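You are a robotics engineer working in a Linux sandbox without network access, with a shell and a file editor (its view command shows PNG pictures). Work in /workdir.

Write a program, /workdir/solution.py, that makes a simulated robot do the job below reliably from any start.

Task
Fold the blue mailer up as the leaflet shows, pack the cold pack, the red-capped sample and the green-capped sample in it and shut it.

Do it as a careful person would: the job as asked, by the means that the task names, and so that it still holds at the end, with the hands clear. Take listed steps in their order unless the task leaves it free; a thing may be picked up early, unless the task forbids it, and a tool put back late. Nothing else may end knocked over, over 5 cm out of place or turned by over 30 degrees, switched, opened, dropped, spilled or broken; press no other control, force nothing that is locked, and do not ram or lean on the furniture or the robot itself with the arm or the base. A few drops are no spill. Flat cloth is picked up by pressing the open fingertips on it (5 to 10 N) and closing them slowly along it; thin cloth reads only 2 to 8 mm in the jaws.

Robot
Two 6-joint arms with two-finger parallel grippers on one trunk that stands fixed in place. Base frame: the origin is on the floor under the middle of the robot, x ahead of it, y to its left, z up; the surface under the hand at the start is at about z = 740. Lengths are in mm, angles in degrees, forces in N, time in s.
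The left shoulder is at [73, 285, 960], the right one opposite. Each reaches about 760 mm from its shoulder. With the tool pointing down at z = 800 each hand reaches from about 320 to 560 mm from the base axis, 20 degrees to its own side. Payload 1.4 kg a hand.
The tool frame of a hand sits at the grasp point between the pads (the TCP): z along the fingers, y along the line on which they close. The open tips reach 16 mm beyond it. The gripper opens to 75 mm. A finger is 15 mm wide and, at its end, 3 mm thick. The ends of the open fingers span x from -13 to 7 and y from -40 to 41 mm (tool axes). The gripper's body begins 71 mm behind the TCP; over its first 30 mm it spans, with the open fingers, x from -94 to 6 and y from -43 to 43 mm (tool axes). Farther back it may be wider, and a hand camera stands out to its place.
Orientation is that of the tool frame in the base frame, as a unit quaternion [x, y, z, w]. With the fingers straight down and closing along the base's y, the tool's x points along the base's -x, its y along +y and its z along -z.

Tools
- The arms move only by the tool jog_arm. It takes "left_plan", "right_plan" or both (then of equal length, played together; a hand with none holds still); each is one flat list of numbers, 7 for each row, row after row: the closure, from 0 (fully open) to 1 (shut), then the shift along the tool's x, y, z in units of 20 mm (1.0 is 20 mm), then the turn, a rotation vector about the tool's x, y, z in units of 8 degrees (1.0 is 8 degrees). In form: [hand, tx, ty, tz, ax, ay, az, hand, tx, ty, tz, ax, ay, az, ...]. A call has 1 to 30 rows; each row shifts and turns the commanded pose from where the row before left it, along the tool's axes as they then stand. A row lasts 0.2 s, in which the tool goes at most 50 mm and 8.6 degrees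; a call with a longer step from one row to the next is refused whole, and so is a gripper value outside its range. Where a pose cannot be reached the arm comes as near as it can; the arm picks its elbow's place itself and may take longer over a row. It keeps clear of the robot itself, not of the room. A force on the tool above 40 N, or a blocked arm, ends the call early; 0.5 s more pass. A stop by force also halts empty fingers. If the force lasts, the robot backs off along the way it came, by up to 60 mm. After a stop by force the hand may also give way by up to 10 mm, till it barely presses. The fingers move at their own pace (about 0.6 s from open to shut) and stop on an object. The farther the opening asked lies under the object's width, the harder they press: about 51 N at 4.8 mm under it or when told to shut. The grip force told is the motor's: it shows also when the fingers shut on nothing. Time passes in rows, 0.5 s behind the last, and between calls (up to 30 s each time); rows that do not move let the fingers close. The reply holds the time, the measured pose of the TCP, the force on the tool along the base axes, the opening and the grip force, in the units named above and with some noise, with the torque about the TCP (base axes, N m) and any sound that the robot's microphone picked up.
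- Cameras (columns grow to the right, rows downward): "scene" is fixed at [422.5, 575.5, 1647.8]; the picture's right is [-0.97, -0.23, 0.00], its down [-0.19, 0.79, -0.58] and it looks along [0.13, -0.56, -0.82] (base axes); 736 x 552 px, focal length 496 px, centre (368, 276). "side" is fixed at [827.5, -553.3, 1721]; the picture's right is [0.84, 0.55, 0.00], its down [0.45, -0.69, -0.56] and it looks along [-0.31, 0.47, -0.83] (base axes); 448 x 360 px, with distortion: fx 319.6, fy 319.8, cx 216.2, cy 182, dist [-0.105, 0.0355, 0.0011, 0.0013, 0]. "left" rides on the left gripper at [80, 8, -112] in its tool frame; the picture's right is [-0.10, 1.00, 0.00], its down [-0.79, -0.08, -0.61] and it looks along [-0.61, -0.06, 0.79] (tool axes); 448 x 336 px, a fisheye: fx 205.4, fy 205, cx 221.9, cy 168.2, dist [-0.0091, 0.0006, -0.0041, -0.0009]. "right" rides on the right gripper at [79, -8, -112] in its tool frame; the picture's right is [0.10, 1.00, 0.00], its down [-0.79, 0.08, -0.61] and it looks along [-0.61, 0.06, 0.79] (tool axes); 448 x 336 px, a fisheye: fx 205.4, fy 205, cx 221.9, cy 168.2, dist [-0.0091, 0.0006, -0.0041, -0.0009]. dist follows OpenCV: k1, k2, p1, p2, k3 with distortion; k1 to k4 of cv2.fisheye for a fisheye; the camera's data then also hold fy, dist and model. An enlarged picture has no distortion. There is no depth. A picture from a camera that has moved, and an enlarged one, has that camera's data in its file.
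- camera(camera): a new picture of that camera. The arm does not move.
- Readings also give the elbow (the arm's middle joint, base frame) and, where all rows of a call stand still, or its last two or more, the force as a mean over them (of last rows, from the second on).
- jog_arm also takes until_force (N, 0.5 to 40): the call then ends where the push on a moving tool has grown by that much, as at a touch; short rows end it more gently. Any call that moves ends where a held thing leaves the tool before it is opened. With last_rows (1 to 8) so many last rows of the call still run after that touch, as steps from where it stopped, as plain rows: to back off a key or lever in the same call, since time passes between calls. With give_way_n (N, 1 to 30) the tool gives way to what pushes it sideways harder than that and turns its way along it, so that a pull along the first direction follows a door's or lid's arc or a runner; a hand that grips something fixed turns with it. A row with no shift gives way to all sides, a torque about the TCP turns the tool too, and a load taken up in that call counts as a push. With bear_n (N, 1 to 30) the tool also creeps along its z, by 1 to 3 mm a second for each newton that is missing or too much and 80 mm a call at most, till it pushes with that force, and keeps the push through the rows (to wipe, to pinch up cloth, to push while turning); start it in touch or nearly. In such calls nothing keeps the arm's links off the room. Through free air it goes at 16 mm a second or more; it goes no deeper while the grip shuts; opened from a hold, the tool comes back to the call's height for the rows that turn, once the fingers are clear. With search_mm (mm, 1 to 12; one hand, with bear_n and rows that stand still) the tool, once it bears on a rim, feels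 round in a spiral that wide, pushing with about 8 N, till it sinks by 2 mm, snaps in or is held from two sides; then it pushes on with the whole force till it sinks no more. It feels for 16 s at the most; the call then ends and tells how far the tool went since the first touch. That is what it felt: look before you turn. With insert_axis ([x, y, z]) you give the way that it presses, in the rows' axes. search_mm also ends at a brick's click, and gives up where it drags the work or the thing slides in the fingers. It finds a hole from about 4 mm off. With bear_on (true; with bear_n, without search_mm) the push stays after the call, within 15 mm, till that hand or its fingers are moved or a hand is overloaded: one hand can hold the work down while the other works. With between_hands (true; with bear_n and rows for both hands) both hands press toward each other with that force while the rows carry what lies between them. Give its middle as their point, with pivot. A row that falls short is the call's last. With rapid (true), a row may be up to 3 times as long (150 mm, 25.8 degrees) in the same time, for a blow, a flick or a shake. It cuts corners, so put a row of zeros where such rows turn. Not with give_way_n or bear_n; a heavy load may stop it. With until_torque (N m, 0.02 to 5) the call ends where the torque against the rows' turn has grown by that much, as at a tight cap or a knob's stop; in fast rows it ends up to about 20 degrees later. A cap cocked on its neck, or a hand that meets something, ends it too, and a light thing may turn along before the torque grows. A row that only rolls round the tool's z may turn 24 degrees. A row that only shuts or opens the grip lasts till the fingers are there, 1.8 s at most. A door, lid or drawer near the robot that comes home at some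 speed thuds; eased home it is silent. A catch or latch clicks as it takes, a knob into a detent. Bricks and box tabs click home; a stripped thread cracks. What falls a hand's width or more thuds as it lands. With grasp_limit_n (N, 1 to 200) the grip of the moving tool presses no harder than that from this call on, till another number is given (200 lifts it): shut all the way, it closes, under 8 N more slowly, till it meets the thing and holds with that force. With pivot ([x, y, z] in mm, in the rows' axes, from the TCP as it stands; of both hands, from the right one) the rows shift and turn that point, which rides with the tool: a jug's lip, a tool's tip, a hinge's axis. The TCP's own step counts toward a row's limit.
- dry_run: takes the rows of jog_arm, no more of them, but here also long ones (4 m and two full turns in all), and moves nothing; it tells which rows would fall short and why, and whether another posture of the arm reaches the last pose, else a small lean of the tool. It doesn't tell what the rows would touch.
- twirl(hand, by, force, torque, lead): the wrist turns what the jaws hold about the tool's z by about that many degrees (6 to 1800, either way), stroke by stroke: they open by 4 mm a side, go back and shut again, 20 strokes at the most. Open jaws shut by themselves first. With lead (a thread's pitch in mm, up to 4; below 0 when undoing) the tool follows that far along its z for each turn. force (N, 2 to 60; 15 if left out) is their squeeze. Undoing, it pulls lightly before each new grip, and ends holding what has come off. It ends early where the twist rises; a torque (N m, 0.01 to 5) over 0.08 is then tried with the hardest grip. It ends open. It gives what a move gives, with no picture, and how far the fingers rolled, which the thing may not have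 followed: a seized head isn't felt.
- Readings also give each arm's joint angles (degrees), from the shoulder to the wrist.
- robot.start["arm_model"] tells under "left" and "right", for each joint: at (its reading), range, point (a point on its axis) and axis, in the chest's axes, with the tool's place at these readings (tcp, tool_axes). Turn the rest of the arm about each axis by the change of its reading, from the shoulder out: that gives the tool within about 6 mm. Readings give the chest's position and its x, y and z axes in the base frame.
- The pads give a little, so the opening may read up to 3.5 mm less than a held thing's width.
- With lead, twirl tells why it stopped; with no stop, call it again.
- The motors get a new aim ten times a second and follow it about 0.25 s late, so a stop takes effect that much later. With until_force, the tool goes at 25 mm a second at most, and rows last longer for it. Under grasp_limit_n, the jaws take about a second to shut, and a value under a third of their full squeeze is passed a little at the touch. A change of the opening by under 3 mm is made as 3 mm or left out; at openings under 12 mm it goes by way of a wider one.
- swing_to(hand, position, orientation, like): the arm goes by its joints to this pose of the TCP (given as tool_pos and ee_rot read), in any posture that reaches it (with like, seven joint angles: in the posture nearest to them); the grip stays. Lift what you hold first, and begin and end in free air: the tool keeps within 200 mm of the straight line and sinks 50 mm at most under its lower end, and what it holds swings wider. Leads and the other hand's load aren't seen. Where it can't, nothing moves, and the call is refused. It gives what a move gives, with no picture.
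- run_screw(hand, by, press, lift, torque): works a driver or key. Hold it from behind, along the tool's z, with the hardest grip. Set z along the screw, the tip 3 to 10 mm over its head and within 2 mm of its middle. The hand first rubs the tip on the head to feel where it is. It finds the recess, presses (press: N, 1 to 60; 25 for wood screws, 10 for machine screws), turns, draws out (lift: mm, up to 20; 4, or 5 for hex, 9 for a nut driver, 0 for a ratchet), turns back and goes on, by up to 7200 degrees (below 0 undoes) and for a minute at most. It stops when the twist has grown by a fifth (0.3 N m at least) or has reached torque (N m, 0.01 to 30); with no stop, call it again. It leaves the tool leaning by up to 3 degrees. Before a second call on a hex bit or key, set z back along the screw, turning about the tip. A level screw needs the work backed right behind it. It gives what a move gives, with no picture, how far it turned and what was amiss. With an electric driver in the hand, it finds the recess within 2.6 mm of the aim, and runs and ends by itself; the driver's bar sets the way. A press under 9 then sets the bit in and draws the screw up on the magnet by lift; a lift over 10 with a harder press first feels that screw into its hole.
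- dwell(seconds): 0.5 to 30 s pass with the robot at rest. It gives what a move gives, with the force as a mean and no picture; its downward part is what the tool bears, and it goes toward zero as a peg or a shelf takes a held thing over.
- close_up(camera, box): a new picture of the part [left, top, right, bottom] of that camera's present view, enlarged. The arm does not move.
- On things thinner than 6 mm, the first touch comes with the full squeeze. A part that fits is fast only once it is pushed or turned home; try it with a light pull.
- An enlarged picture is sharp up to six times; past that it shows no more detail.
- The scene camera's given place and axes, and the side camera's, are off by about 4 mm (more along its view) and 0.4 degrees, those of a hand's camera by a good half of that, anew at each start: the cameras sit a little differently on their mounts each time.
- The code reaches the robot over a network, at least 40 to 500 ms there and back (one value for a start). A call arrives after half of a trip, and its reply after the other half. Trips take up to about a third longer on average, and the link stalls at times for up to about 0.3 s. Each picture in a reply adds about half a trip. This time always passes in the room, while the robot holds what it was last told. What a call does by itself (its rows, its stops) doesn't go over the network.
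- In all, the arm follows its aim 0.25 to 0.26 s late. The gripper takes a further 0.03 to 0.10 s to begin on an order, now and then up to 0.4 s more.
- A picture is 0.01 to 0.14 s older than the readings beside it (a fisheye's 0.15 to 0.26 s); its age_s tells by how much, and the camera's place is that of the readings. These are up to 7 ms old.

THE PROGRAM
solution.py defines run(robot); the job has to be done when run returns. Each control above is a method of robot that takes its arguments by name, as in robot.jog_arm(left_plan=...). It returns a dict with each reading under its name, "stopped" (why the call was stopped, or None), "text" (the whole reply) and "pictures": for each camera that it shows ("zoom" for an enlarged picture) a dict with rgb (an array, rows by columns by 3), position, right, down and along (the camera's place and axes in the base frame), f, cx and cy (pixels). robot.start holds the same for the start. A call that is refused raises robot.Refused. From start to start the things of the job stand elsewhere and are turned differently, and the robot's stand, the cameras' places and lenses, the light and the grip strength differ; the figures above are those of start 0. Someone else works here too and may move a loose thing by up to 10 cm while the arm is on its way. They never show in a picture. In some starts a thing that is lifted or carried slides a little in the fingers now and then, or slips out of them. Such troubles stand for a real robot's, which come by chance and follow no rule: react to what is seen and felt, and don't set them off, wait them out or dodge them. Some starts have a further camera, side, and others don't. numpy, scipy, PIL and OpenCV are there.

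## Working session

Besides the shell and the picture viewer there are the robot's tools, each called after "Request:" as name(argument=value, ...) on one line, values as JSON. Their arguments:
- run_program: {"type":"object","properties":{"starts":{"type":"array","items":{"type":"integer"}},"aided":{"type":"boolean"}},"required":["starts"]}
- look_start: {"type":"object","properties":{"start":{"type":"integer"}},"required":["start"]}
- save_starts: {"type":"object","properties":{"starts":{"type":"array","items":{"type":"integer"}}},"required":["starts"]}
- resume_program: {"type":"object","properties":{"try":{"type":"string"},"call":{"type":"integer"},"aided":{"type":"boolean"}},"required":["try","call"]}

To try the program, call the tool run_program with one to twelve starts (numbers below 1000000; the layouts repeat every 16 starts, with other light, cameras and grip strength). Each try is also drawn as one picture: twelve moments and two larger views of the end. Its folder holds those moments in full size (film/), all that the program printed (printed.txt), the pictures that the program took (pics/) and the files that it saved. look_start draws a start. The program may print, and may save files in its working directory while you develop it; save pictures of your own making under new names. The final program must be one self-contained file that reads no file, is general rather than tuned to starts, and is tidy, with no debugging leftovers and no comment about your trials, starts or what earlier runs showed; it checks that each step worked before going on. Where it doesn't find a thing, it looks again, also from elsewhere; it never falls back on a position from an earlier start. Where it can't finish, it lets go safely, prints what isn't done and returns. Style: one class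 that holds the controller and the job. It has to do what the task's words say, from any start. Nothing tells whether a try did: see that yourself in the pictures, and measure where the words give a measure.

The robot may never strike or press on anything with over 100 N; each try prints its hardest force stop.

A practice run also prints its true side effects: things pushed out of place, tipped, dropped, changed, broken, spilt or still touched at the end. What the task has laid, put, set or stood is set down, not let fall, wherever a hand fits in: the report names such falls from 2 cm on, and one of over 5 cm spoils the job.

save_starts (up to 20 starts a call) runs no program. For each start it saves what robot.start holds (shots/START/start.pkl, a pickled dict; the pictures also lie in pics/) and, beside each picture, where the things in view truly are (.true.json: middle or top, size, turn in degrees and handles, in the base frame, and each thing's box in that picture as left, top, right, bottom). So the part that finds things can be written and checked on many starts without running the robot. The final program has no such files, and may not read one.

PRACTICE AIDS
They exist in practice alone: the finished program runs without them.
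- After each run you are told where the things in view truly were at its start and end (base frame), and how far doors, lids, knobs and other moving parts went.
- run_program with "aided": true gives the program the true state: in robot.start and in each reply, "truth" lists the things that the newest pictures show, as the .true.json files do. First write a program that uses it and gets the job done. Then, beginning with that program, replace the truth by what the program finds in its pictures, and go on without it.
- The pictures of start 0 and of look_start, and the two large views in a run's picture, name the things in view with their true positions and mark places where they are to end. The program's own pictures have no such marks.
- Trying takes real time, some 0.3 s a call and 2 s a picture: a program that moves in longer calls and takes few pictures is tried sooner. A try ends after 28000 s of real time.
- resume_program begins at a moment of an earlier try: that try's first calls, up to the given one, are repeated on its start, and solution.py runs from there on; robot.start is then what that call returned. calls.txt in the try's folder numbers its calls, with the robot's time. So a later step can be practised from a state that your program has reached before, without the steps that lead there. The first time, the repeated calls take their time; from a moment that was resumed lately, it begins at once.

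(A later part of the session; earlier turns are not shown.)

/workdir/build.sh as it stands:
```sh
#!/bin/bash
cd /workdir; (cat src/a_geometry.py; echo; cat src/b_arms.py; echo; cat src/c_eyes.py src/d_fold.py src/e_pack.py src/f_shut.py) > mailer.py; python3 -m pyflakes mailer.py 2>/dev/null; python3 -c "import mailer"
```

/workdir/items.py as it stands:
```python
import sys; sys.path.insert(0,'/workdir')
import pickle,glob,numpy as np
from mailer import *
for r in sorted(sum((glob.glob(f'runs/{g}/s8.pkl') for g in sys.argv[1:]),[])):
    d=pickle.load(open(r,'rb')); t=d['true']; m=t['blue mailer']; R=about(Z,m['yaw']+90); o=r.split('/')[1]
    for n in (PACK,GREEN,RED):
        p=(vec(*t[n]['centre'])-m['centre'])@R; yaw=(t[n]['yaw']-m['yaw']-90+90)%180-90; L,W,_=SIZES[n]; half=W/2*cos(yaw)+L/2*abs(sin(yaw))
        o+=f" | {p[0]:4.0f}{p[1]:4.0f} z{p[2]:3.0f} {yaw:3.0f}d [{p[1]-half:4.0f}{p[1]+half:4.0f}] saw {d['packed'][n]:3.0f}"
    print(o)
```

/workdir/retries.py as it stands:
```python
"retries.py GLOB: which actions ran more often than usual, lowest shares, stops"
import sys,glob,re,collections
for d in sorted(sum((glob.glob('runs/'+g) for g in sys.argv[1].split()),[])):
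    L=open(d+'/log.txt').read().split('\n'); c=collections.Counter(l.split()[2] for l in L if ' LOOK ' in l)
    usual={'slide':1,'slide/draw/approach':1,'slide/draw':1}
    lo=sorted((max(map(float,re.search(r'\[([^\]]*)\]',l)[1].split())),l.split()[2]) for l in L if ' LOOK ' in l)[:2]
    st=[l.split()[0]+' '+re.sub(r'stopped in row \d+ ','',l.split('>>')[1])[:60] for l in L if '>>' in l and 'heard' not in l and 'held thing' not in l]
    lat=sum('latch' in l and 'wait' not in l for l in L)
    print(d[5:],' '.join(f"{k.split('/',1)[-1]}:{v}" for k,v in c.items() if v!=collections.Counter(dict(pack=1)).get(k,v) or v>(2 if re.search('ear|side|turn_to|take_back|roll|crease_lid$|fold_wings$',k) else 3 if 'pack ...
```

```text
truly, parts that move: blue mailer right wall top turns from 90 (shut) to 0 (open) degrees: 0 at the start, 0 to 91.6 on the way, 87 at the end; blue mailer right inner wall turns from 90 (shut) to 0 (open) degrees: 0 at the start, -0.7 to 134.3 on the way, 92.8 at the end; blue mailer left outer wall turns from 90 (shut) to 0 (open) degrees: 0 at the start, 0 to 90.3 on the way, 89.7 at the end; blue mailer left front ear turns from 90 (shut) to 0 (open) degrees: -0 at the start, -27.2 to 163.4 on the way, 89.6 at the end; blue mailer left wall top turns from 90 (shut) to 0 (open) degrees: 0 at the start, -0.5 to 99.5 on the way, 91.9 at the end; blue mailer right outer wall turns from 90 (shut) to 0 (open) degrees: 0 at the start, 0 to 90.3 on the way, 89.6 at the end; blue mailer right front ear turns from 90 (shut) to 0 (open) degrees: -0 at the start, -24.8 to 159.9 on the way, 89.6 at the end; blue mailer left inner wall turns from 90 (shut) to 0 (open) degrees: 0 at the start, -1.7 to 110 on the way, 88.1 at the end
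done

start 256: the program ran to its end; ended at 952 s after 482 calls; force stops 0; side effects: none; picture: runs/119_start256/film.png
truly, at the start (base frame, mm): blue mailer middle [435.0, -135.0, 741.0], turned -94.0 degrees; cold pack middle [475.0, 343.0, 748.0], turned 33.0 degrees; blue mailer inside top [439.0, -135.0, 743.0], turned -94.0 degrees; red-capped sample middle [439.0, -497.0, 748.0], turned 157.0 degrees; green-capped sample middle [550.0, -421.0, 748.0], turned 62.0 degrees; blue mailer left front ear middle [347.0, -6.0, 741.0], turned to -0.0 degrees (shut 90.0, open 0.0); blue mailer front wall middle [337.0, -128.0, 741.0], turned to 0.0 degrees (shut 90.0, open 0.0); blue mailer left outer wall middle [444.0, 0.0, 741.0], turned to 0.0 degrees (shut 90.0, open 0.0); blue mailer left wall top middle [447.0, 40.0, 741.0], turned to 0.0 degrees (shut 90.0, open 0.0); blue mailer left inner wall middle [450.0, 79.0, 741.0], turned to 0.0 degrees (shut 90.0, open 0.0); blue mailer right front ear middle [330.0, -250.0, 741.0], turned to -0.0 degrees (shut 90.0, open 0.0); blue mailer left back ear middle [540.0, -19.0, 741.0], turned to 0.0 degrees (shut 90.0, open 0.0); blue mailer back wall middle [533.0, -141.0, 741.0], turned to -0.0 degrees (shut 90.0, open 0.0); blue mailer right inner wall middle [420.0, -348.0, 741.0], turned to 0.0 degrees (shut 90.0, open 0.0); blue mailer right outer wall middle [425.0, -269.0, 741.0], turned to 0.0 degrees (shut 90.0, open 0.0); blue mailer right wall top middle [423.0, -309.0, 741.0], turned to 0.0 degrees (shut 90.0, open 0.0)
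truly, at the end (base frame, mm): blue mailer middle [468.0, -20.0, 741.0], turned -90.0 degrees; blue mailer inside top [472.0, -20.0, 743.0], turned -90.0 degrees; green-capped sample middle [464.0, -23.0, 751.0], turned 1.0 degrees; blue mailer right wall top middle [468.0, -115.0, 814.0], turned to 91.8 degrees (shut 90.0, open 0.0); blue mailer left wall top middle [469.0, 75.0, 815.0], turned to 87.5 degrees (shut 90.0, open 0.0); blue mailer right outer wall middle [468.0, -119.0, 778.0], turned to 89.6 degrees (shut 90.0, open 0.0); blue mailer left outer wall middle [469.0, 78.0, 778.0], turned to 89.7 degrees (shut 90.0, open 0.0); blue mailer right front ear middle [433.0, -115.0, 777.0], turned to 89.5 degrees (shut 90.0, open 0.0); blue mailer right inner wall middle [468.0, -112.0, 778.0], turned to 87.7 degrees (shut 90.0, open 0.0); blue mailer right lid wing middle [469.0, -108.0, 785.0], turned to 89.2 degrees (shut 90.0, open 0.0); blue mailer right back ear middle [501.0, -116.0, 776.0], turned to 89.6 degrees (shut 90.0, open 0.0); blue mailer left front ear middle [435.0, 75.0, 777.0], turned to 89.6 degrees (shut 90.0, open 0.0); blue mailer left inner wall middle [469.0, 72.0, 779.0], turned to 92.9 degrees (shut 90.0, open 0.0); blue mailer left lid wing middle [470.0, 68.0, 785.0], turned to 88.2 degrees (shut 90.0, open 0.0); blue mailer left back ear middle [502.0, 75.0, 776.0], turned to 89.6 degrees (shut 90.0, open 0.0); blue mailer lid middle [469.0, -20.0, 812.0], turned to 91.5 degrees (shut 90.0, open 0.0)
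truly, parts that move: blue mailer left front ear turns from 90 (shut) to 0 (open) degrees: -0 at the start, -21.1 to 158.6 on the way, 89.6 at the end; blue mailer front wall turns from 90 (shut) to 0 (open) degrees: 0 at the start, 0 to 144.2 on the way, 89.4 at the end; blue mailer left outer wall turns from 90 (shut) to 0 (open) degrees: 0 at the start, 0 to 90.4 on the way, 89.7 at the end; blue mailer left wall top turns from 90 (shut) to 0 (open) degrees: 0 at the start, -0.4 to 90.7 on the way, 87.5 at the end; blue mailer left inner wall turns from 90 (shut) to 0 (open) degrees: 0 at the start, -1 to 136.4 on the way, 92.9 at the end; blue mailer right front ear turns from 90 (shut) to 0 (open) degrees: -0 at the start, -23.8 to 157.5 on the way, 89.5 at the end; blue mailer left back ear turns from 90 (shut) to 0 (open) degrees: 0 at the start, 0 to 155.6 on the way, 89.6 at the end; blue mailer back wall turns from 90 (shut) to 0 (open) degrees: -0 at the start, -0.3 to 91.1 on the way, 90.7 at the end
done
```

```bash
cd /workdir && ls && python3 items.py '119_*' 2>&1 | tail -40; python3 retries.py '119_*' 2>&1 | tail -30
```

```text
__pycache__
avg.py
build.sh
bumps.py
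calls.sh
core.py
ctl.py
dev.py
drift.py
dry.py
dry2.py
dry3.py
e1.py
ed.py
fing.py
fitfk.py
full.sh
geo.py
geo0.py
go.sh
id1.py
id2.py
id3.py
id4.py
id5.py
id6.py
ik1.py
items.py
job.py
kin.py
last.sh
latchstat.py
lg.sh
lib0.py
lk.py
lks.py
log.txt
lt.sh
mailer.py
mk.py
mk2.py
mk3.py
mont.py
old
ov.py
p1.py
pics
rect.py
retries.py
rp.py
runs
sh.sh
shots
show.py
solution.py
src
st.sh
start0
t1.py
t10.py
t2.py
t3.py
t4.py
t5.py
t6.py
t7.py
t8.py
t9.py
u1.py
u10.py
u2.py
u3.py
u4.py
u5.py
u6.py
u7.py
u8.py
u9.py
v1_mailer.py
vis0.py
w1.py
w2.py
w3.py
w4.py
w5.py
w6.py
w7.py
xa.py
xl.py
119_start228 |   -1  54 z 10   1d [  27  81] saw  54 |   -2  -6 z 10   1d [ -30  18] saw  -4 |    3 -61 z 10   2d [ -85 -36] saw -58
119_start241 |    4  57 z 10  -2d [  29  84] saw  52 |   -0  -6 z 10   2d [ -31  18] saw  -2 |    1 -59 z 10   0d [ -82 -36] saw -54
119_start242 |    4  54 z 10  -1d [  27  81] saw  54 |    2  -7 z 10   1d [ -31  17] saw  -6 |    2 -60 z 10   1d [ -84 -36] saw -60
119_start255 |    2  53 z 10  -2d [  26  81] saw  54 |   -3  -7 z 10   1d [ -31  17] saw  -6 |    1 -61 z 10   2d [ -86 -36] saw -56
119_start256 |    5  55 z 10  -2d [  27  82] saw  54 |   -2  -3 z 10   0d [ -26  20] saw  -2 |   -2 -57 z 10   2d [ -81 -32] saw -56
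119_start260 |    2  55 z 10   0d [  29  81] saw  56 |   -1  -6 z 10   1d [ -30  18] saw  -4 |    3 -58 z 10   2d [ -82 -33] saw -58
119_start262 |    3  54 z 10   1d [  28  81] saw  54 |    0  -5 z 10   2d [ -30  20] saw  -2 |    6 -60 z 10   5d [ -86 -33] saw -56
119_start266 |    1  54 z 10   0d [  28  80] saw  52 |    2  -7 z 10   0d [ -30  16] saw  -6 |    4 -58 z 10   0d [ -81 -35] saw -58
119_start268 |    4  55 z 10   0d [  29  81] saw  54 |   -2  -3 z 10  -1d [ -27  21] saw  -2 |    1 -56 z 10   0d [ -79 -33] saw -56
119_start273 |    4  54 z 10   0d [  28  80] saw  52 |    1  -6 z 10   0d [ -29  17] saw  -4 |    6 -55 z 10  -2d [ -79 -30] saw -58
119_start274 |    3  54 z 10   1d [  27  81] saw  54 |   -4  -3 z 10   0d [ -26  20] saw  -2 |    1 -56 z 10   3d [ -81 -31] saw -56
119_start287 |    5  54 z 10  -2d [  26  81] saw  54 |   -0  -5 z 10   1d [ -29  19] saw  -2 |    5 -59 z 10   3d [ -84 -34] saw -56
119_start228 hold/approach:3 hold/approach:2 hold/approach:2 take/approach:3 | latch 18 | [(0.58, 'crease_lid'), (0.63, 'crease_lid')] []
119_start241 hold/approach:3 hold/approach:2 hold/approach:2 take/approach:3 | latch 19 | [(0.69, 'crease_lid'), (0.73, 'fold_wings/take/approach')] []
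119_start242 hold/approach:3 hold/approach:2 hold/approach:2 take/approach:3 stow:4 | latch 25 | [(0.68, 'shut_lid/shut'), (0.69, 'crease_lid')] []
119_start255 hold/approach:3 hold/approach:2 hold/approach:2 take/approach:3 | latch 23 | [(0.68, 'crease_lid'), (0.7, 'fold_wings/take/approach')] ['205  (left hand): the force on the tool passed its limit at 40 N', '627  (right hand): the force on the tool passed its limit at 40 ', '813  left hand out of reach, approached as far as the arm can: r', '818  left hand out of reach, approached as far as the arm can: r', '823  left hand out of reach, approached as far as the arm can: r', '827  left hand out of reach, approached as far as the arm can: r']
119_start256 hold/approach:3 hold/approach:2 hold/approach:2 take/approach:3 | latch 18 | [(0.69, 'crease_lid'), (0.71, 'crease_lid/take/approach')] []
119_start260 hold/approach:3 hold/approach:2 hold/approach:2 take/approach:3 | latch 21 | [(0.7, 'shut_lid/shut'), (0.72, 'raise_sides/raise_side/lift')] []
119_start262 hold/approach:3 hold/approach:2 hold/approach:2 take/approach:3 | latch 14 | [(0.64, 'crease_lid'), (0.69, 'fold_wings/take/approach')] []
119_start266 hold/approach:3 hold/approach:2 hold/approach:2 take/approach:3 stow:4 | latch 20 | [(0.67, 'shut_lid/shut'), (0.73, 'crease_lid')] []
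119_start268 hold/approach:3 hold/approach:2 hold/approach:2 take/approach:3 stow:5 stow/put:4 | latch 19 | [(0.63, 'shut_lid/shut'), (0.67, 'raise_sides/raise_side/lift')] []
119_start273 hold/approach:3 hold/approach:2 hold/approach:2 take/approach:3 | latch 18 | [(0.57, 'shut_lid/shut'), (0.63, 'crease_lid')] []
119_start274 hold/approach:3 hold/approach:2 hold/approach:2 take/approach:3 stow:4 | latch 22 | [(0.75, 'fold_wings'), (0.75, 'fold_wings/take/approach')] []
119_start287 hold/approach:3 fold_front_ear/push:3 hold/approach:2 hold/approach:2 take/approach:3 | latch 28 | [(0.7, 'fold_wings'), (0.71, 'crease_lid')] ['174  (left hand): the force on the tool passed its limit at 40 N', '723  left hand out of reach, approached as far as the arm can: r', '742  left hand out of reach, approached as far as the arm can: r', '755  left hand out of reach, approached as far as the arm can: r', '759  left hand out of reach, approached as far as the arm can: r', '763  left hand out of reach, approached as far as the arm can: r', '767  left hand out of reach, approached as far as the arm can: r']
```

```bash
cd /workdir && ./build.sh && wc -l mailer.py && sed -n 1,520p mailer.py
```

```text
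1539 mailer.py
"""Fold the blue mailer, pack the cold pack and both samples in it, and shut it.

Lengths are in mm, angles in degrees, forces in N and torques in N mm. The box frame has its origin on the table under
the middle of the mailer's floor, x toward the lid, y to the left and z up. The arms are soft, so each aim carries the
wrench that the hand is to exert there, and the command is set beyond the aim by as much as that wrench bends the arm.
"""
import re
from collections import namedtuple
from contextlib import suppress
from functools import lru_cache, partial
from operator import itemgetter

import cv2
import numpy as np
from numpy.linalg import norm
from scipy.optimize import least_squares
from scipy.spatial import cKDTree
from scipy.spatial.transform import Rotation

HANDS = ("left", "right")
SIDE = {"left": 1, "right": -1}
OTHER = {"left": "right", "right": "left"}
TABLE = 740.0
Aim = namedtuple("Aim", "tip axes gap wrench", defaults=(0, np.zeros(6)))


def vec(*values):
    return np.array(values, float)


def unit(v):
    return v / (norm(v, axis=-1, keepdims=True) + 1e-12)


def dot(a, b):
    return np.sum(a * b, -1)


def cos(degrees):
    return np.cos(np.radians(degrees))


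def sin(degrees):
    return np.sin(np.radians(degrees))


def turn(v):
    """Rotation matrix of a rotation vector in degrees."""
    return cv2.Rodrigues(np.radians(v))[0]


def turn_of(R):
    """Rotation vector, in degrees, of a matrix or a stack of them."""
    return np.degrees(Rotation.from_matrix(R).as_rotvec())


def about(axis, degrees):
    """Rotation, or a stack of them, about a coordinate axis."""
    i, j = (axis + 1) % 3, (axis + 2) % 3
    R = np.zeros(np.shape(degrees) + (3, 3))
    R[..., axis, axis] = 1
    R[..., i, i] = R[..., j, j] = cos(degrees)
    R[..., j, i], R[..., i, j] = sin(degrees), -sin(degrees)
    return R


def apply(R, v):
    return (R @ np.asarray(v, float)[..., None])[..., 0]


def between(make, *keys):
    """The aims that a function makes of values running evenly from each key to the next."""
    keys = np.array(keys, float)
    return [make(*(a + (b - a) * t)) for a, b in zip(keys, keys[1:]) for t in np.linspace(0, 1, 6)[1:]]


X, Y, Z = 0, 1, 2
AHEAD, LEFT, UP = np.eye(3)
DOWN = np.diag([-1.0, 1.0, -1.0])
TIP = vec(0, 0, 16)

# The arm with its upper arm upright and its forearm and tool pointing ahead.
JOINT_AXES = (Z, Y, Y, Y, Z, X)
LINKS = vec([20, 0, 41], [0, 0, 264], [245, 0, 60], [74, 0, 0], [35.3, 0, 0], [131, 0, -44])
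FLANGE = vec([0, 0, 1], [0, 1, 0], [-1, 0, 0])
LOW, HIGH = vec(-148, -88, -88, -88, -88, -118), vec(148, 118, 85, 88, 88, 118)
STIFFNESS = np.radians(vec(80, 80, 80, 10, 10, 10) * 1000)
# An arm's errors: joint offsets, shift and turn of its base, shift and turn of its camera, wrist sag and backlash.
USUAL_ERRORS = np.r_[np.zeros(18), .6, .18, .05, .08]
ERROR_SPREAD = np.r_[[3] * 6, [6] * 3, [1] * 3, [4] * 3, [.3] * 3, .4, .06, .04, .04]
BACKLASH = [19, 20, 20, 21, 21, 21]
USUAL_FRICTION = vec(.22, .9, .55, .5, .5, .45)
# The hand's corners must stay ahead of the trunk's beam or above it, and away from the shoulder.
BEAM_FRONT, BEAM_TOP, SHOULDER_RADIUS = 186, 892, 95
SHOULDER = {hand: vec(60, 300 * SIDE[hand], 960) for hand in HANDS}
CORNERS = vec([0, -35, 0], [0, 35, 0], [82, 0, -130], *[[x, y, -90] for x in (-94, 6) for y in (-43, 43)])

# Where the box stands best for folding (to either side of the middle) and for shutting.
WORK_PLACE, SHUT_PLACE = vec(415, 60), vec(450, -25, TABLE)
# The things to pack: length, width and height.
PACK, RED, GREEN = "cold pack", "red-capped sample", "green-capped sample"
SIZES = {PACK: (90, 52, 16), RED: (88, 46, 17), GREEN: (88, 46, 17)}
CARRIER = {PACK: "left", RED: "right", GREEN: "right"}
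CARRY_PITCH, GRIP = 27, vec(-7, 0, 7)
SEEN = .52
# The words on their labels: middle, length and height.
LABELS = {PACK: (("COLD", 0, 13, 68, 17.5), ("PACK", 0, -13.3, 66, 17)),
          RED: (("SAMPLE", -8, 11.3, 43, 8), ("HAND", -8, 0, 31, 8), ("PUMP", -8, -11.3, 31, 8)),
          GREEN: (("SAMPLE", -8, 11.3, 43, 8), ("ELECTRIC", -8, 0, 43, 6.5), ("PUMP", -8, -11.3, 31, 8))}

# Postures from which a hand overlooks the box, and those from which it views the flat blank: the place in the box frame
# (y toward the hand's own side), rise, roll and pitch.
PARKED, LOOKOUT = (0, 285, 150, 55, -10, 30), (-40, 235, 210, 65, 10, 20)
POSTURES = ((-40, 130, 130, 85, -20, 10), (-90, 170, 80, 60, 0, 10), (-70, 40, 100, 80, 0, 0), (-110, 30, 110, 65, -80, 10),
            (10, 90, 120, 85, 35, 10), (-80, 90, 100, 90, 0, 30), (20, 230, 90, 80, -50, 15), (-60, 40, 170, 70, -70, 30),
            (0, -10, 100, 70, 15, 5), (50, 150, 90, 60, -25, 0), (-80, 150, 150, 50, 0, 20), (-10, 290, 100, 90, -70, 20))


def forward(hand, q):
    """Nominal tool place and axes at joint angles (or a stack of them), with each joint's place and axis."""
    p, R, joints = SHOULDER[hand] - LINKS[0, 2] * UP + 0 * q[..., :3], np.eye(3), []
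    for i, axis in enumerate(JOINT_AXES):
        R = R @ about(axis, q[..., i])
        joints.append((p, R[..., axis]))
        p = p + R @ LINKS[i]
    return p, R @ FLANGE, joints


def inverse(hand, p, R):
    """Nominal joint angles of a tool pose (or a stack of them), and by how many degrees they keep within reach."""
    wrist = p - apply(R, (44, 0, 166.3)) - SHOULDER[hand]
    yaw = np.degrees(np.arctan2(wrist[..., 1], wrist[..., 0]))
    M = about(Z, -yaw) @ R @ FLANGE.T
    pitch = (np.degrees(np.arctan2(-M[..., 2, 0], M[..., 0, 0])) + 115) % 360 - 115
    sway = np.degrees(np.arcsin(np.clip(M[..., 1, 0], -1, 1)))
    roll = np.degrees(np.arctan2(-M[..., 1, 2], M[..., 1, 1]))
    out, up = norm(wrist[..., :2], axis=-1) - 20 - 74 * cos(pitch), wrist[..., 2] + 74 * sin(pitch)
    upper, fore = norm(LINKS[1]), norm(LINKS[2])
    stretch = (out ** 2 + up ** 2 - upper ** 2 - fore ** 2) / (2 * upper * fore)
    bend = np.degrees(np.arccos(np.clip(stretch, -1, 1)))
    shoulder = np.degrees(np.arctan2(out, up) - np.arctan2(fore * sin(bend), upper + fore * cos(bend)))
    elbow = bend - np.degrees(np.arctan2(LINKS[2, 0], LINKS[2, 2]))
    q = np.stack([yaw, shoulder, elbow, pitch - shoulder - elbow, sway, roll], -1)
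    room = np.minimum(np.minimum(q - LOW, HIGH - q).min(-1), bend - 12 - 500 * np.maximum(stretch - 1, 0))
    return q, room


def levers(hand, q):
    """Torque at each joint for each unit of force and torque at the fingertips."""
    p, R, joints = forward(hand, q)
    tip = p + apply(R, TIP)
    return np.stack([np.concatenate([np.cross(axis, tip - place), axis], -1) for place, axis in joints], -2)


def sag(hand, q):
    """How the gripper's weight loads the wrist's joints."""
    p, R, joints = forward(hand, q)
    weight, load = p + apply(R, (-40, 0, -90)), np.zeros(q.shape)
    for i in (3, 4):
        load[..., i] = dot(np.cross(weight - joints[i][0], -UP), joints[i][1]) / 150
    return load


def tool(along, camera):
    """Tool axes with the fingers along one direction and the camera toward another."""
    z = unit(vec(*along))
    x = unit(vec(*camera) - z * (vec(*camera) @ z))
    return np.array([x, np.cross(z, x), z]).T


def side_tool(side, rise, roll=0, pitch=0):
    """Tool axes that come in from one side at this rise; roll turns the camera inward, pitch points the fingers ahead."""
    return about(Y, -pitch) @ about(X, -side * (90 - rise)) @ about(Z, side * roll) @ DOWN


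def extent(R, direction):
    """How far the shut fingertips stand out from their middle in a direction."""
    return 5.75 * abs(R[:, 0] @ direction) + 2 * abs(R[:, 1] @ direction)


@lru_cache(None)
def hand_balls(hand, gap):
    """The gripper as balls (x, y, z, radius) in tool axes, from the fingertips."""
    balls = [(x, y, -90, 13) for x in np.linspace(-84, -4, 6) for y in np.linspace(-33, 33, 5)]
    balls += [(-44, 0, z, 30) for z in range(-116, -190, -18)]
    balls += [(x, 8 * SIDE[hand], -130, 7) for x in range(-10, 70, 10)] + [(82, 8 * SIDE[hand], -130, 17)]
    for back in (1, 7, 14, 22, 31, 41, 51, 61, 70):
        blade, half = np.interp(back, (0, 51, 61, 68), (-5.5, -52, -70, -95)), np.interp(back, (0, 29, 71), (1.5, 3, 11.5))
        for x in np.linspace(blade + half, 6 - half, 2 + int(-blade / 11)):
            balls += [(x, finger * (gap / 2 + half), -back, half) for finger in (1, -1)]
    return np.array(balls)


# The blank as it lies flat: each panel's parent, its crease (a point and the axis) and its outline, counterclockwise.
PANELS = {
    "floor": (None, None, None, [(-61.5, -98.3), (61.5, -98.3), (61.5, 98.3), (-61.5, 98.3)]),
    "front": ("floor", (-61.5, 0), (0, 1), [(-61.5, 95.6), (-134.4, 95.6), (-134.4, 11), (-126.6, 7.8), (-123.4, 0),
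                                            (-126.6, -7.8), (-134.4, -11), (-134.4, -95.6), (-61.5, -95.6)]),
    "back": ("floor", (61.5, 0), (0, -1), [(61.5, -95.6), (134.5, -95.6), (134.5, 95.6), (61.5, 95.6)]),
    "lid": ("back", (134.5, 0), (0, -1), [(134.5, -88), (255.5, -88), (255.5, 88), (134.5, 88)]),
    "tuck": ("lid", (255.5, 0), (0, -1), [(255.5, -83.6), (300, -83.6), (316, -77), (322.4, -61), (322.4, 61), (316, 77),
                                          (300, 83.6), (255.5, 83.6)]),
    **{(name, side): (parent if parent in ("floor", "front", "back", "lid") else (parent, side), (0, y * side), (side, 0),
                      [(u, v * side) for u, v in outline[::side]])
       for side in (1, -1) for name, parent, y, outline in (
           ("front ear", "front", 95, [(-65, 95), (-69, 152.4), (-116, 152.4), (-130.4, 127.6), (-132.8, 95)]),
           ("back ear", "back", 95, [(132.8, 95), (130.4, 127.6), (116, 152.4), (69, 152.4), (65, 95)]),
           ("wing", "lid", 88, [(248.8, 88), (226.8, 152.4), (189.6, 152.4), (167, 135.6), (151, 119.6), (142, 105.6),
                                (138.4, 88)]),
           ("outer", "floor", 98.3, [(62.8, 98.3), (62.8, 171.3), (-62.8, 171.3), (-62.8, 98.3)]),
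           ("top", "outer", 171.3, [(60, 171.3), (60, 178), (-60, 178), (-60, 171.3)]),
           ("inner", "top", 178, [(59, 178), (56, 250), (44, 250), (44, 253), (21, 253), (21, 250), (-21, 250), (-21, 253),
                                  (-44, 253), (-44, 250), (-56, 250), (-59, 178)]))}}
NAMES = list(PANELS)
CHART_CORNER = vec(-140, -260)


def lie(panel, folds):
    """Rotation and shift that take a panel's middle plane from the flat blank to its place in the box frame."""
    parent, point, axis, _ = PANELS[panel]
    if parent is None:
        return np.eye(3), vec(0, 0, 1.5)
    R, shift = lie(parent, folds)
    Q, point = turn(vec(*axis, 0) * folds.get(panel, 0)), vec(*point, 0)
    return R @ Q, shift + R @ (point - Q @ point)


def folded(folds):
    """The rotations and the shifts of all panels."""
    return tuple(map(np.array, zip(*(lie(panel, folds) for panel in NAMES))))


def crease(stiffness, angle, rest=0):
    """Torque that holds a crease at an angle."""
    return stiffness * max(0, min(angle - rest, .38 * angle + 3.5))


def chart():
    """A map of the flat blank, in millimetres, of the panel that each point belongs to."""
    owner = np.full((520, 470), -1, np.int16)
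    for k, panel in enumerate(NAMES):
        cv2.fillPoly(owner, [np.round((PANELS[panel][3] - CHART_CORNER - .5) * 8).astype(np.int32)], k, shift=3)
    return owner


CHART = chart()


def owner(points):
    cell = np.clip(points[..., :2] - CHART_CORNER, 0, (469, 519)).astype(int)
    return CHART[cell[..., 1], cell[..., 0]]


def rims(spacing=7):
    """Points along all outlines: their panels, places, outward directions, and whether the card is cut there."""
    found = []
    for k, panel in enumerate(NAMES):
        corners = [vec(*corner, 0) for corner in PANELS[panel][3]]
        joined = [i for i, name in enumerate(NAMES) if name == PANELS[panel][0] or PANELS[name][0] == panel]
        for a, b in zip(corners, corners[1:] + corners[:1]):
            count, out = round(norm(b - a) / spacing), unit(np.cross(b - a, UP))
            for i in range(count):
                point = a + (b - a) * (i + .5) / count
                found.append((k, point, out, owner(point + 2 * out) not in joined))
    return tuple(map(np.array, zip(*found)))


RIM_PANEL, RIM_POINT, RIM_OUT, RIM_CUT = rims()
FACE_POINT = np.array([p for p in np.mgrid[-131:322:9, -247:250:9, 0:1].reshape(3, -1).T if owner(p) >= 0], float)
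FACE_PANEL = owner(FACE_POINT)


def first_hit(eye, points, turns, shifts):
    """Where the rays from an eye to points first meet a panel, as a share of the way there; infinite if nowhere."""
    start, way = np.einsum("kji,kj->ki", turns, eye - shifts)[:, None], (points - eye) @ turns
    share = -start[..., 2] / (way[..., 2] + 1e-9)
    met = (owner(start + share[..., None] * way) == np.arange(len(NAMES))[:, None]) & (share > 0)
    return np.where(met, share, np.inf).min(0)


def footprint(name):
    """Points that cover a thing's place on the table, from its middle."""
    return np.mgrid[-.5:.5:13j, -.5:.5:7j, 0:1].reshape(3, -1).T * SIZES[name]


@lru_cache(None)
def lettering(name):
    """A thing's label as a picture, two cells to the millimetre."""
    sheet = np.zeros((241, 241), np.float32)
    for word, u, v, length, height in LABELS[name]:
        letters = cv2.putText(np.zeros((120, 700), np.uint8), word, (20, 100), cv2.FONT_HERSHEY_SIMPLEX, 3, 1, 12)
        left, top, wide, high = cv2.boundingRect(letters)
        letters = cv2.resize(np.float32(letters[top:top + high, left:left + wide])[::-1], (round(2 * length), round(2 * height)),
                             interpolation=cv2.INTER_AREA)
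        left, top = round(120.5 + 2 * u - length), round(120.5 + 2 * v - height)
        sheet[top:top + len(letters), left:left + len(letters.T)] = letters
    return cv2.GaussianBlur(sheet, (0, 0), 2.2)


@lru_cache(None)
def stencils(name, yaw):
    """Weights, 2 mm to the cell, for a thing's shape against its surroundings, its colour, its label and its lettering."""
    u, v = np.tensordot(about(Z, -yaw)[:2, :2], np.mgrid[-60:61:2, -60:61:2][::-1], 1)
    length, width, _ = SIZES[name]

    def block(start, end, half, more=0):
        return np.clip((np.minimum(np.minimum(u - start, end - u), half - abs(v)) + more) / 3 + .5, 0, 1)

    parts = [(-length / 2, length / 2, width / 2)] if name == PACK else [(-length / 2, 26, width / 2), (26, length / 2, 10)]
    shape, wider = (np.max([block(*part, more) for part in parts], 0) for more in (0, 6))
    mark = block(*parts[-1], -2)
    label = block(-39, 39, 24) if name == PACK else block(-35, 19, 18)
    letters = sample(lettering(name), np.stack([u, v], -1) * 2 + 120)
    letters = (letters - np.average(letters, weights=label)) * label
    return np.float32([shape / shape.sum() - .8 * (wider - shape) / (wider - shape).sum(), mark / mark.sum(),
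                       label / label.sum(), letters / norm(letters) / np.sqrt(label.sum())])


def project(lens, seen):
    """Pixels of points given in a camera's axes."""
    if lens.get("model") == "fisheye":
        radius = norm(seen[..., :2], axis=-1) + 1e-9
        angle = np.minimum(np.arctan2(radius, seen[..., 2]), 1.6)
        scale = angle * np.polyval([*lens["dist"][::-1], 1], angle ** 2) / radius
    else:
        scale = 1 / np.maximum(seen[..., 2], 1)
    return seen[..., :2] * scale[..., None] * (lens["f"], lens.get("fy", lens["f"])) + (lens["cx"] - .5, lens["cy"] - .5)


def sample(image, pixels):
    """An image's values at rows of pixels; zero outside it."""
    return cv2.remap(image, pixels.astype(np.float32), None, cv2.INTER_LINEAR)



class Mailer:
    """The controller of both arms, the tracker of the mailer, and the job."""

    def __init__(self, robot):
        self.robot, self.now, self.sounds = robot, robot.start, ""
        self.errors = {hand: USUAL_ERRORS.copy() for hand in HANDS}
        self.friction = {hand: USUAL_FRICTION.copy() for hand in HANDS}
        self.droop = {hand: np.zeros(6) for hand in HANDS}
        self.command, self.wanted, self.slip, self.goal, self.mount = {}, {}, {}, {}, {}
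        self.centre, self.yaw, self.folds = vec(400, 0, TABLE), 0.0, dict.fromkeys(NAMES[1:], 0.0)
        self.near = self.far = self.load = self.calibrated = None
        self.things, self.packed = {}, {}
        for hand in HANDS:
            (p, R), picture = self.reading(hand), robot.start["pictures"][hand]
            self.mount[hand] = (R.T @ (picture["position"] - p) - TIP,
                                R.T @ np.array([picture[axis] for axis in ("right", "down", "along")]).T)
        for hand in HANDS:
            self.settle(hand, 75)

    # The arms

    def reading(self, hand):
        return vec(*self.now[hand + "_tool_pos"]), Rotation.from_quat(self.now[hand + "_ee_rot"]).as_matrix()

    def angles(self, hand):
        return inverse(hand, *self.reading(hand))[0]

    def opening(self, hand):
        return self.now[hand + "_finger_gap"]

    def model(self, hand, q, slip, errors=None):
        """Where the fingertips and the tool's axes truly are at joint readings q, reached in the directions of slip."""
        e = self.errors[hand] if errors is None else errors
        p, R, _ = forward(hand, q + e[:6] + e[18] * sag(hand, q) - slip * e[BACKLASH])
        Q, middle = turn(e[9:12]), vec(400, 0, TABLE)
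        return apply(Q, p + apply(R, TIP) - middle) + middle + e[6:9], Q @ R

    def pose(self, hand):
        return self.model(hand, self.angles(hand), self.slip[hand])

    def solve(self, hand, aims):
        """Joint readings that put a hand at aims, and the room that they leave to its limits and to the trunk."""
        tips, axes, e = np.array([aim.tip for aim in aims]), np.array([aim.axes for aim in aims]), self.errors[hand]
        Q, middle = turn(e[9:12]), vec(400, 0, TABLE)
        q, room = inverse(hand, (tips - apply(axes, TIP) - middle - e[6:9]) @ Q + middle, Q.T @ axes)
        q = q - e[:6] - e[18] * sag(hand, q)
        p, R, _ = forward(hand, q)
        corners = p[:, None] + (CORNERS + TIP) @ R.transpose(0, 2, 1)
        beam = np.maximum(corners[..., 0] - BEAM_FRONT, corners[..., 2] - BEAM_TOP).min(1)
        shoulder = norm(corners - SHOULDER[hand], axis=2).min(1) - SHOULDER_RADIUS
        return q, np.min([room + 8, inverse(hand, p, R)[1], beam / 2, shoulder / 2], 0)

    def room(self, hand, *aims):
        return self.solve(hand, aims)[1].min()

    def heed(self, reply):
        self.now = reply
        self.sounds += "".join(re.findall("heard:.*", reply["text"]))

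    def settle(self, hand, gap):
        """Rows count from the commanded pose, which is unknown at first and after a stop: have it set to the measured one."""
        self.command[hand], self.wanted[hand], self.slip[hand] = self.reading(hand), self.angles(hand), np.zeros(6)
        self.goal[hand] = Aim(*self.pose(hand), gap)
        with suppress(self.robot.Refused):
            self.heed(self.robot.swing_to(hand=hand, position=self.now[hand + "_tool_pos"],
                                          orientation=self.now[hand + "_ee_rot"], like=self.now[hand + "_joint angles"]))

    def spaced(self, speed, paths):
        """Paths of aims cut into equally many steps, each short enough for one row."""
        last, steps = self.goal, {hand: [] for hand in paths}
        for k in range(max(map(len, paths.values()))):
            ahead = {hand: path[min(k, len(path) - 1)] for hand, path in paths.items()}
            swing = {hand: turn_of(last[hand].axes.T @ ahead[hand].axes) for hand in paths}
            count = max(int(np.ceil(max(norm(ahead[hand].tip - last[hand].tip) / (speed * .2), .5,
                                        norm(ahead[hand].wrench[:3] - last[hand].wrench[:3]) / 2.5,
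                                        norm(swing[hand]) / min(6, speed / 5)) - 1e-6)) for hand in paths)
            for hand in paths:
                a, b = last[hand], ahead[hand]
                steps[hand] += [Aim(a.tip + (b.tip - a.tip) * t, a.axes @ turn(swing[hand] * t), a.gap + (b.gap - a.gap) * t,
                                    a.wrench + (b.wrench - a.wrench) * t) for t in np.arange(1, count + 1) / count]
            last = ahead
        return steps

    def rows(self, hand, aims):
        """One row for each aim, allowing for the wrench and the joints' friction, each with the state that it leaves."""
        q, room = self.solve(hand, aims)
        if room.min() < -4:
            raise RuntimeError(f"the {hand} hand cannot reach {aims[room.argmin()].tip.round()}")
        q = q + apply(levers(hand, q), [aim.wrench for aim in aims]) / STIFFNESS
        wanted, slip, (p, R), rows = self.wanted[hand], self.slip[hand], self.command[hand], []
        for angles, aim in zip(q, aims):
            slip, wanted = np.clip(slip + (angles - wanted) / .15, -1, 1), angles
            beyond = slip * (self.friction[hand] + self.errors[hand][BACKLASH]) + self.droop[hand]
            place, axes, _ = forward(hand, np.clip(angles + beyond, LOW, HIGH))
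            shift, swing = R.T @ (place - p), turn_of(R.T @ axes)
            shift, swing = unit(shift) * min(norm(shift), 49), unit(swing) * min(norm(swing), 8.5)
            p, R = p + R @ shift, R @ turn(swing)
            rows.append(([1 - aim.gap / 75, *shift / 20, *swing / 8], (wanted, slip, (p, R), aim)))
        return rows

    def move(self, speed, paths, grip=None, stops=3):
        """Take hands through their paths of aims; after a stop, go on from where they are."""
        steps = self.spaced(speed, paths)
        plans = {hand: self.rows(hand, aims) for hand, aims in steps.items()}
        count = len(next(iter(plans.values())))
        size = int(np.ceil(count / np.ceil(count / 30)))
        for first in range(0, count, size):
            part = {hand: rows[first:first + size] for hand, rows in plans.items()}
            call = {hand + "_plan": [float(x) for row, _ in rows for x in row] for hand, rows in part.items()}
            self.heed(self.robot.jog_arm(**call, **({"grasp_limit_n": grip} if grip else {})))
            stopped, short = self.now["stopped"], "".join(re.findall("out of reach.*", self.now["text"]))
            if stopped or short:
                row = re.search(r"row (\d+)", stopped or short)
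                done = min(count - 1, first + (int(row[1]) - bool(stopped) if row else 0))
                rest = {hand: steps[hand][done:] if hand in steps else [self.goal[hand]] for hand in (HANDS if stopped else steps)}
                for hand, aims in rest.items():
                    self.settle(hand, aims[0].gap)
                if stops:
                    return self.move(speed, rest, grip, stops - 1)
                if any(norm(aims[-1].tip - self.goal[hand].tip) > 15 for hand, aims in rest.items()):
                    raise RuntimeError(f"an arm cannot go on ({stopped or short})")
                return
            for hand, rows in part.items():
                self.wanted[hand], self.slip[hand], self.command[hand], self.goal[hand] = rows[-1][1]

    def go(self, hand, speed, *aims, grip=None):
        self.move(speed, {hand: aims}, grip)

    def braced(self, hand, speed, *aims):
        """Move one hand while the other, which holds the box down, takes up its push."""
        held = self.goal[OTHER[hand]]
        self.move(speed, {hand: aims, OTHER[hand]: [held._replace(wrench=np.r_[-.8 * aim.wrench[:2], held.wrench[2:]])
                                                    for aim in aims]})

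    def press_to(self, hand, aim, direction):
        """Push harder or softer along a direction until the fingertips are at the aim."""
        direction = self.axes @ direction
        for _ in range(3):
            short = (aim.tip - self.pose(hand)[0]) @ direction
            if abs(short) < 1:
                break
            lever = levers(hand, self.angles(hand))[:, :3] @ direction
            more = np.clip(short / np.radians(lever @ (lever / STIFFNESS)), -2, 2)
            aim = aim._replace(wrench=aim.wrench + np.r_[direction * more, 0, 0, 0])
            self.braced(hand, 60, aim)

    def wait(self, seconds):
        self.heed(self.robot.dwell(seconds=seconds))

    def pinch(self, aims, grip=30):
        """Shut hands at their aims, and tell whether each has card between its fingers."""
        self.move(40, {hand: [aim] for hand, aim in aims.items()}, grip)
        self.wait(.6)
        return all(.8 < self.opening(hand) < 7 for hand in aims)

    def let_go(self, hand, gap, back=45):
        """Take the load off a hand, open it, and draw it back along its fingers."""
        self.go(hand, 60, self.shifted(hand), *[self.shifted(hand, gap=gap)] * 4, self.shifted(hand, back=back, gap=gap))

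    def lift_off(self, hand, height=14):
        self.go(hand, 60, self.shifted(hand), self.shifted(hand, UP * height))

    # Aims and routes

    @property
    def axes(self):
        return about(Z, self.yaw)

    def at(self, place, axes, gap=0, force=(0, 0, 0), torque=(0, 0, 0), finger=0):
        """An aim given in the box frame; with finger 1 or -1 the place is that of one fingertip."""
        offset = axes[:, 1] * finger * gap / 2
        wrench = np.r_[self.axes @ force, self.axes @ (torque + np.cross(offset, force))]
        return Aim(self.centre + self.axes @ (place - offset), self.axes @ axes, gap, wrench)

    def shifted(self, hand, shift=(0, 0, 0), back=0, gap=None):
        """A hand's present aim without its wrench, shifted in the box's axes and drawn back along the fingers."""
        tip, axes, present, _ = self.goal[hand]
        return Aim(tip + self.axes @ shift - axes[:, 2] * back, axes, present if gap is None else gap)

    def eased(self, hand, aim):
        """An aim, with the fingers leaning away from the shoulder as far as it takes to reach it."""
        axis = unit(np.cross(aim.tip - SHOULDER[hand], UP))
        aims = [aim._replace(axes=turn(axis * lean) @ aim.axes) for lean in range(0, 60, 3)]
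        return aims[np.argmax(np.minimum(self.solve(hand, aims)[1], 9))]
```

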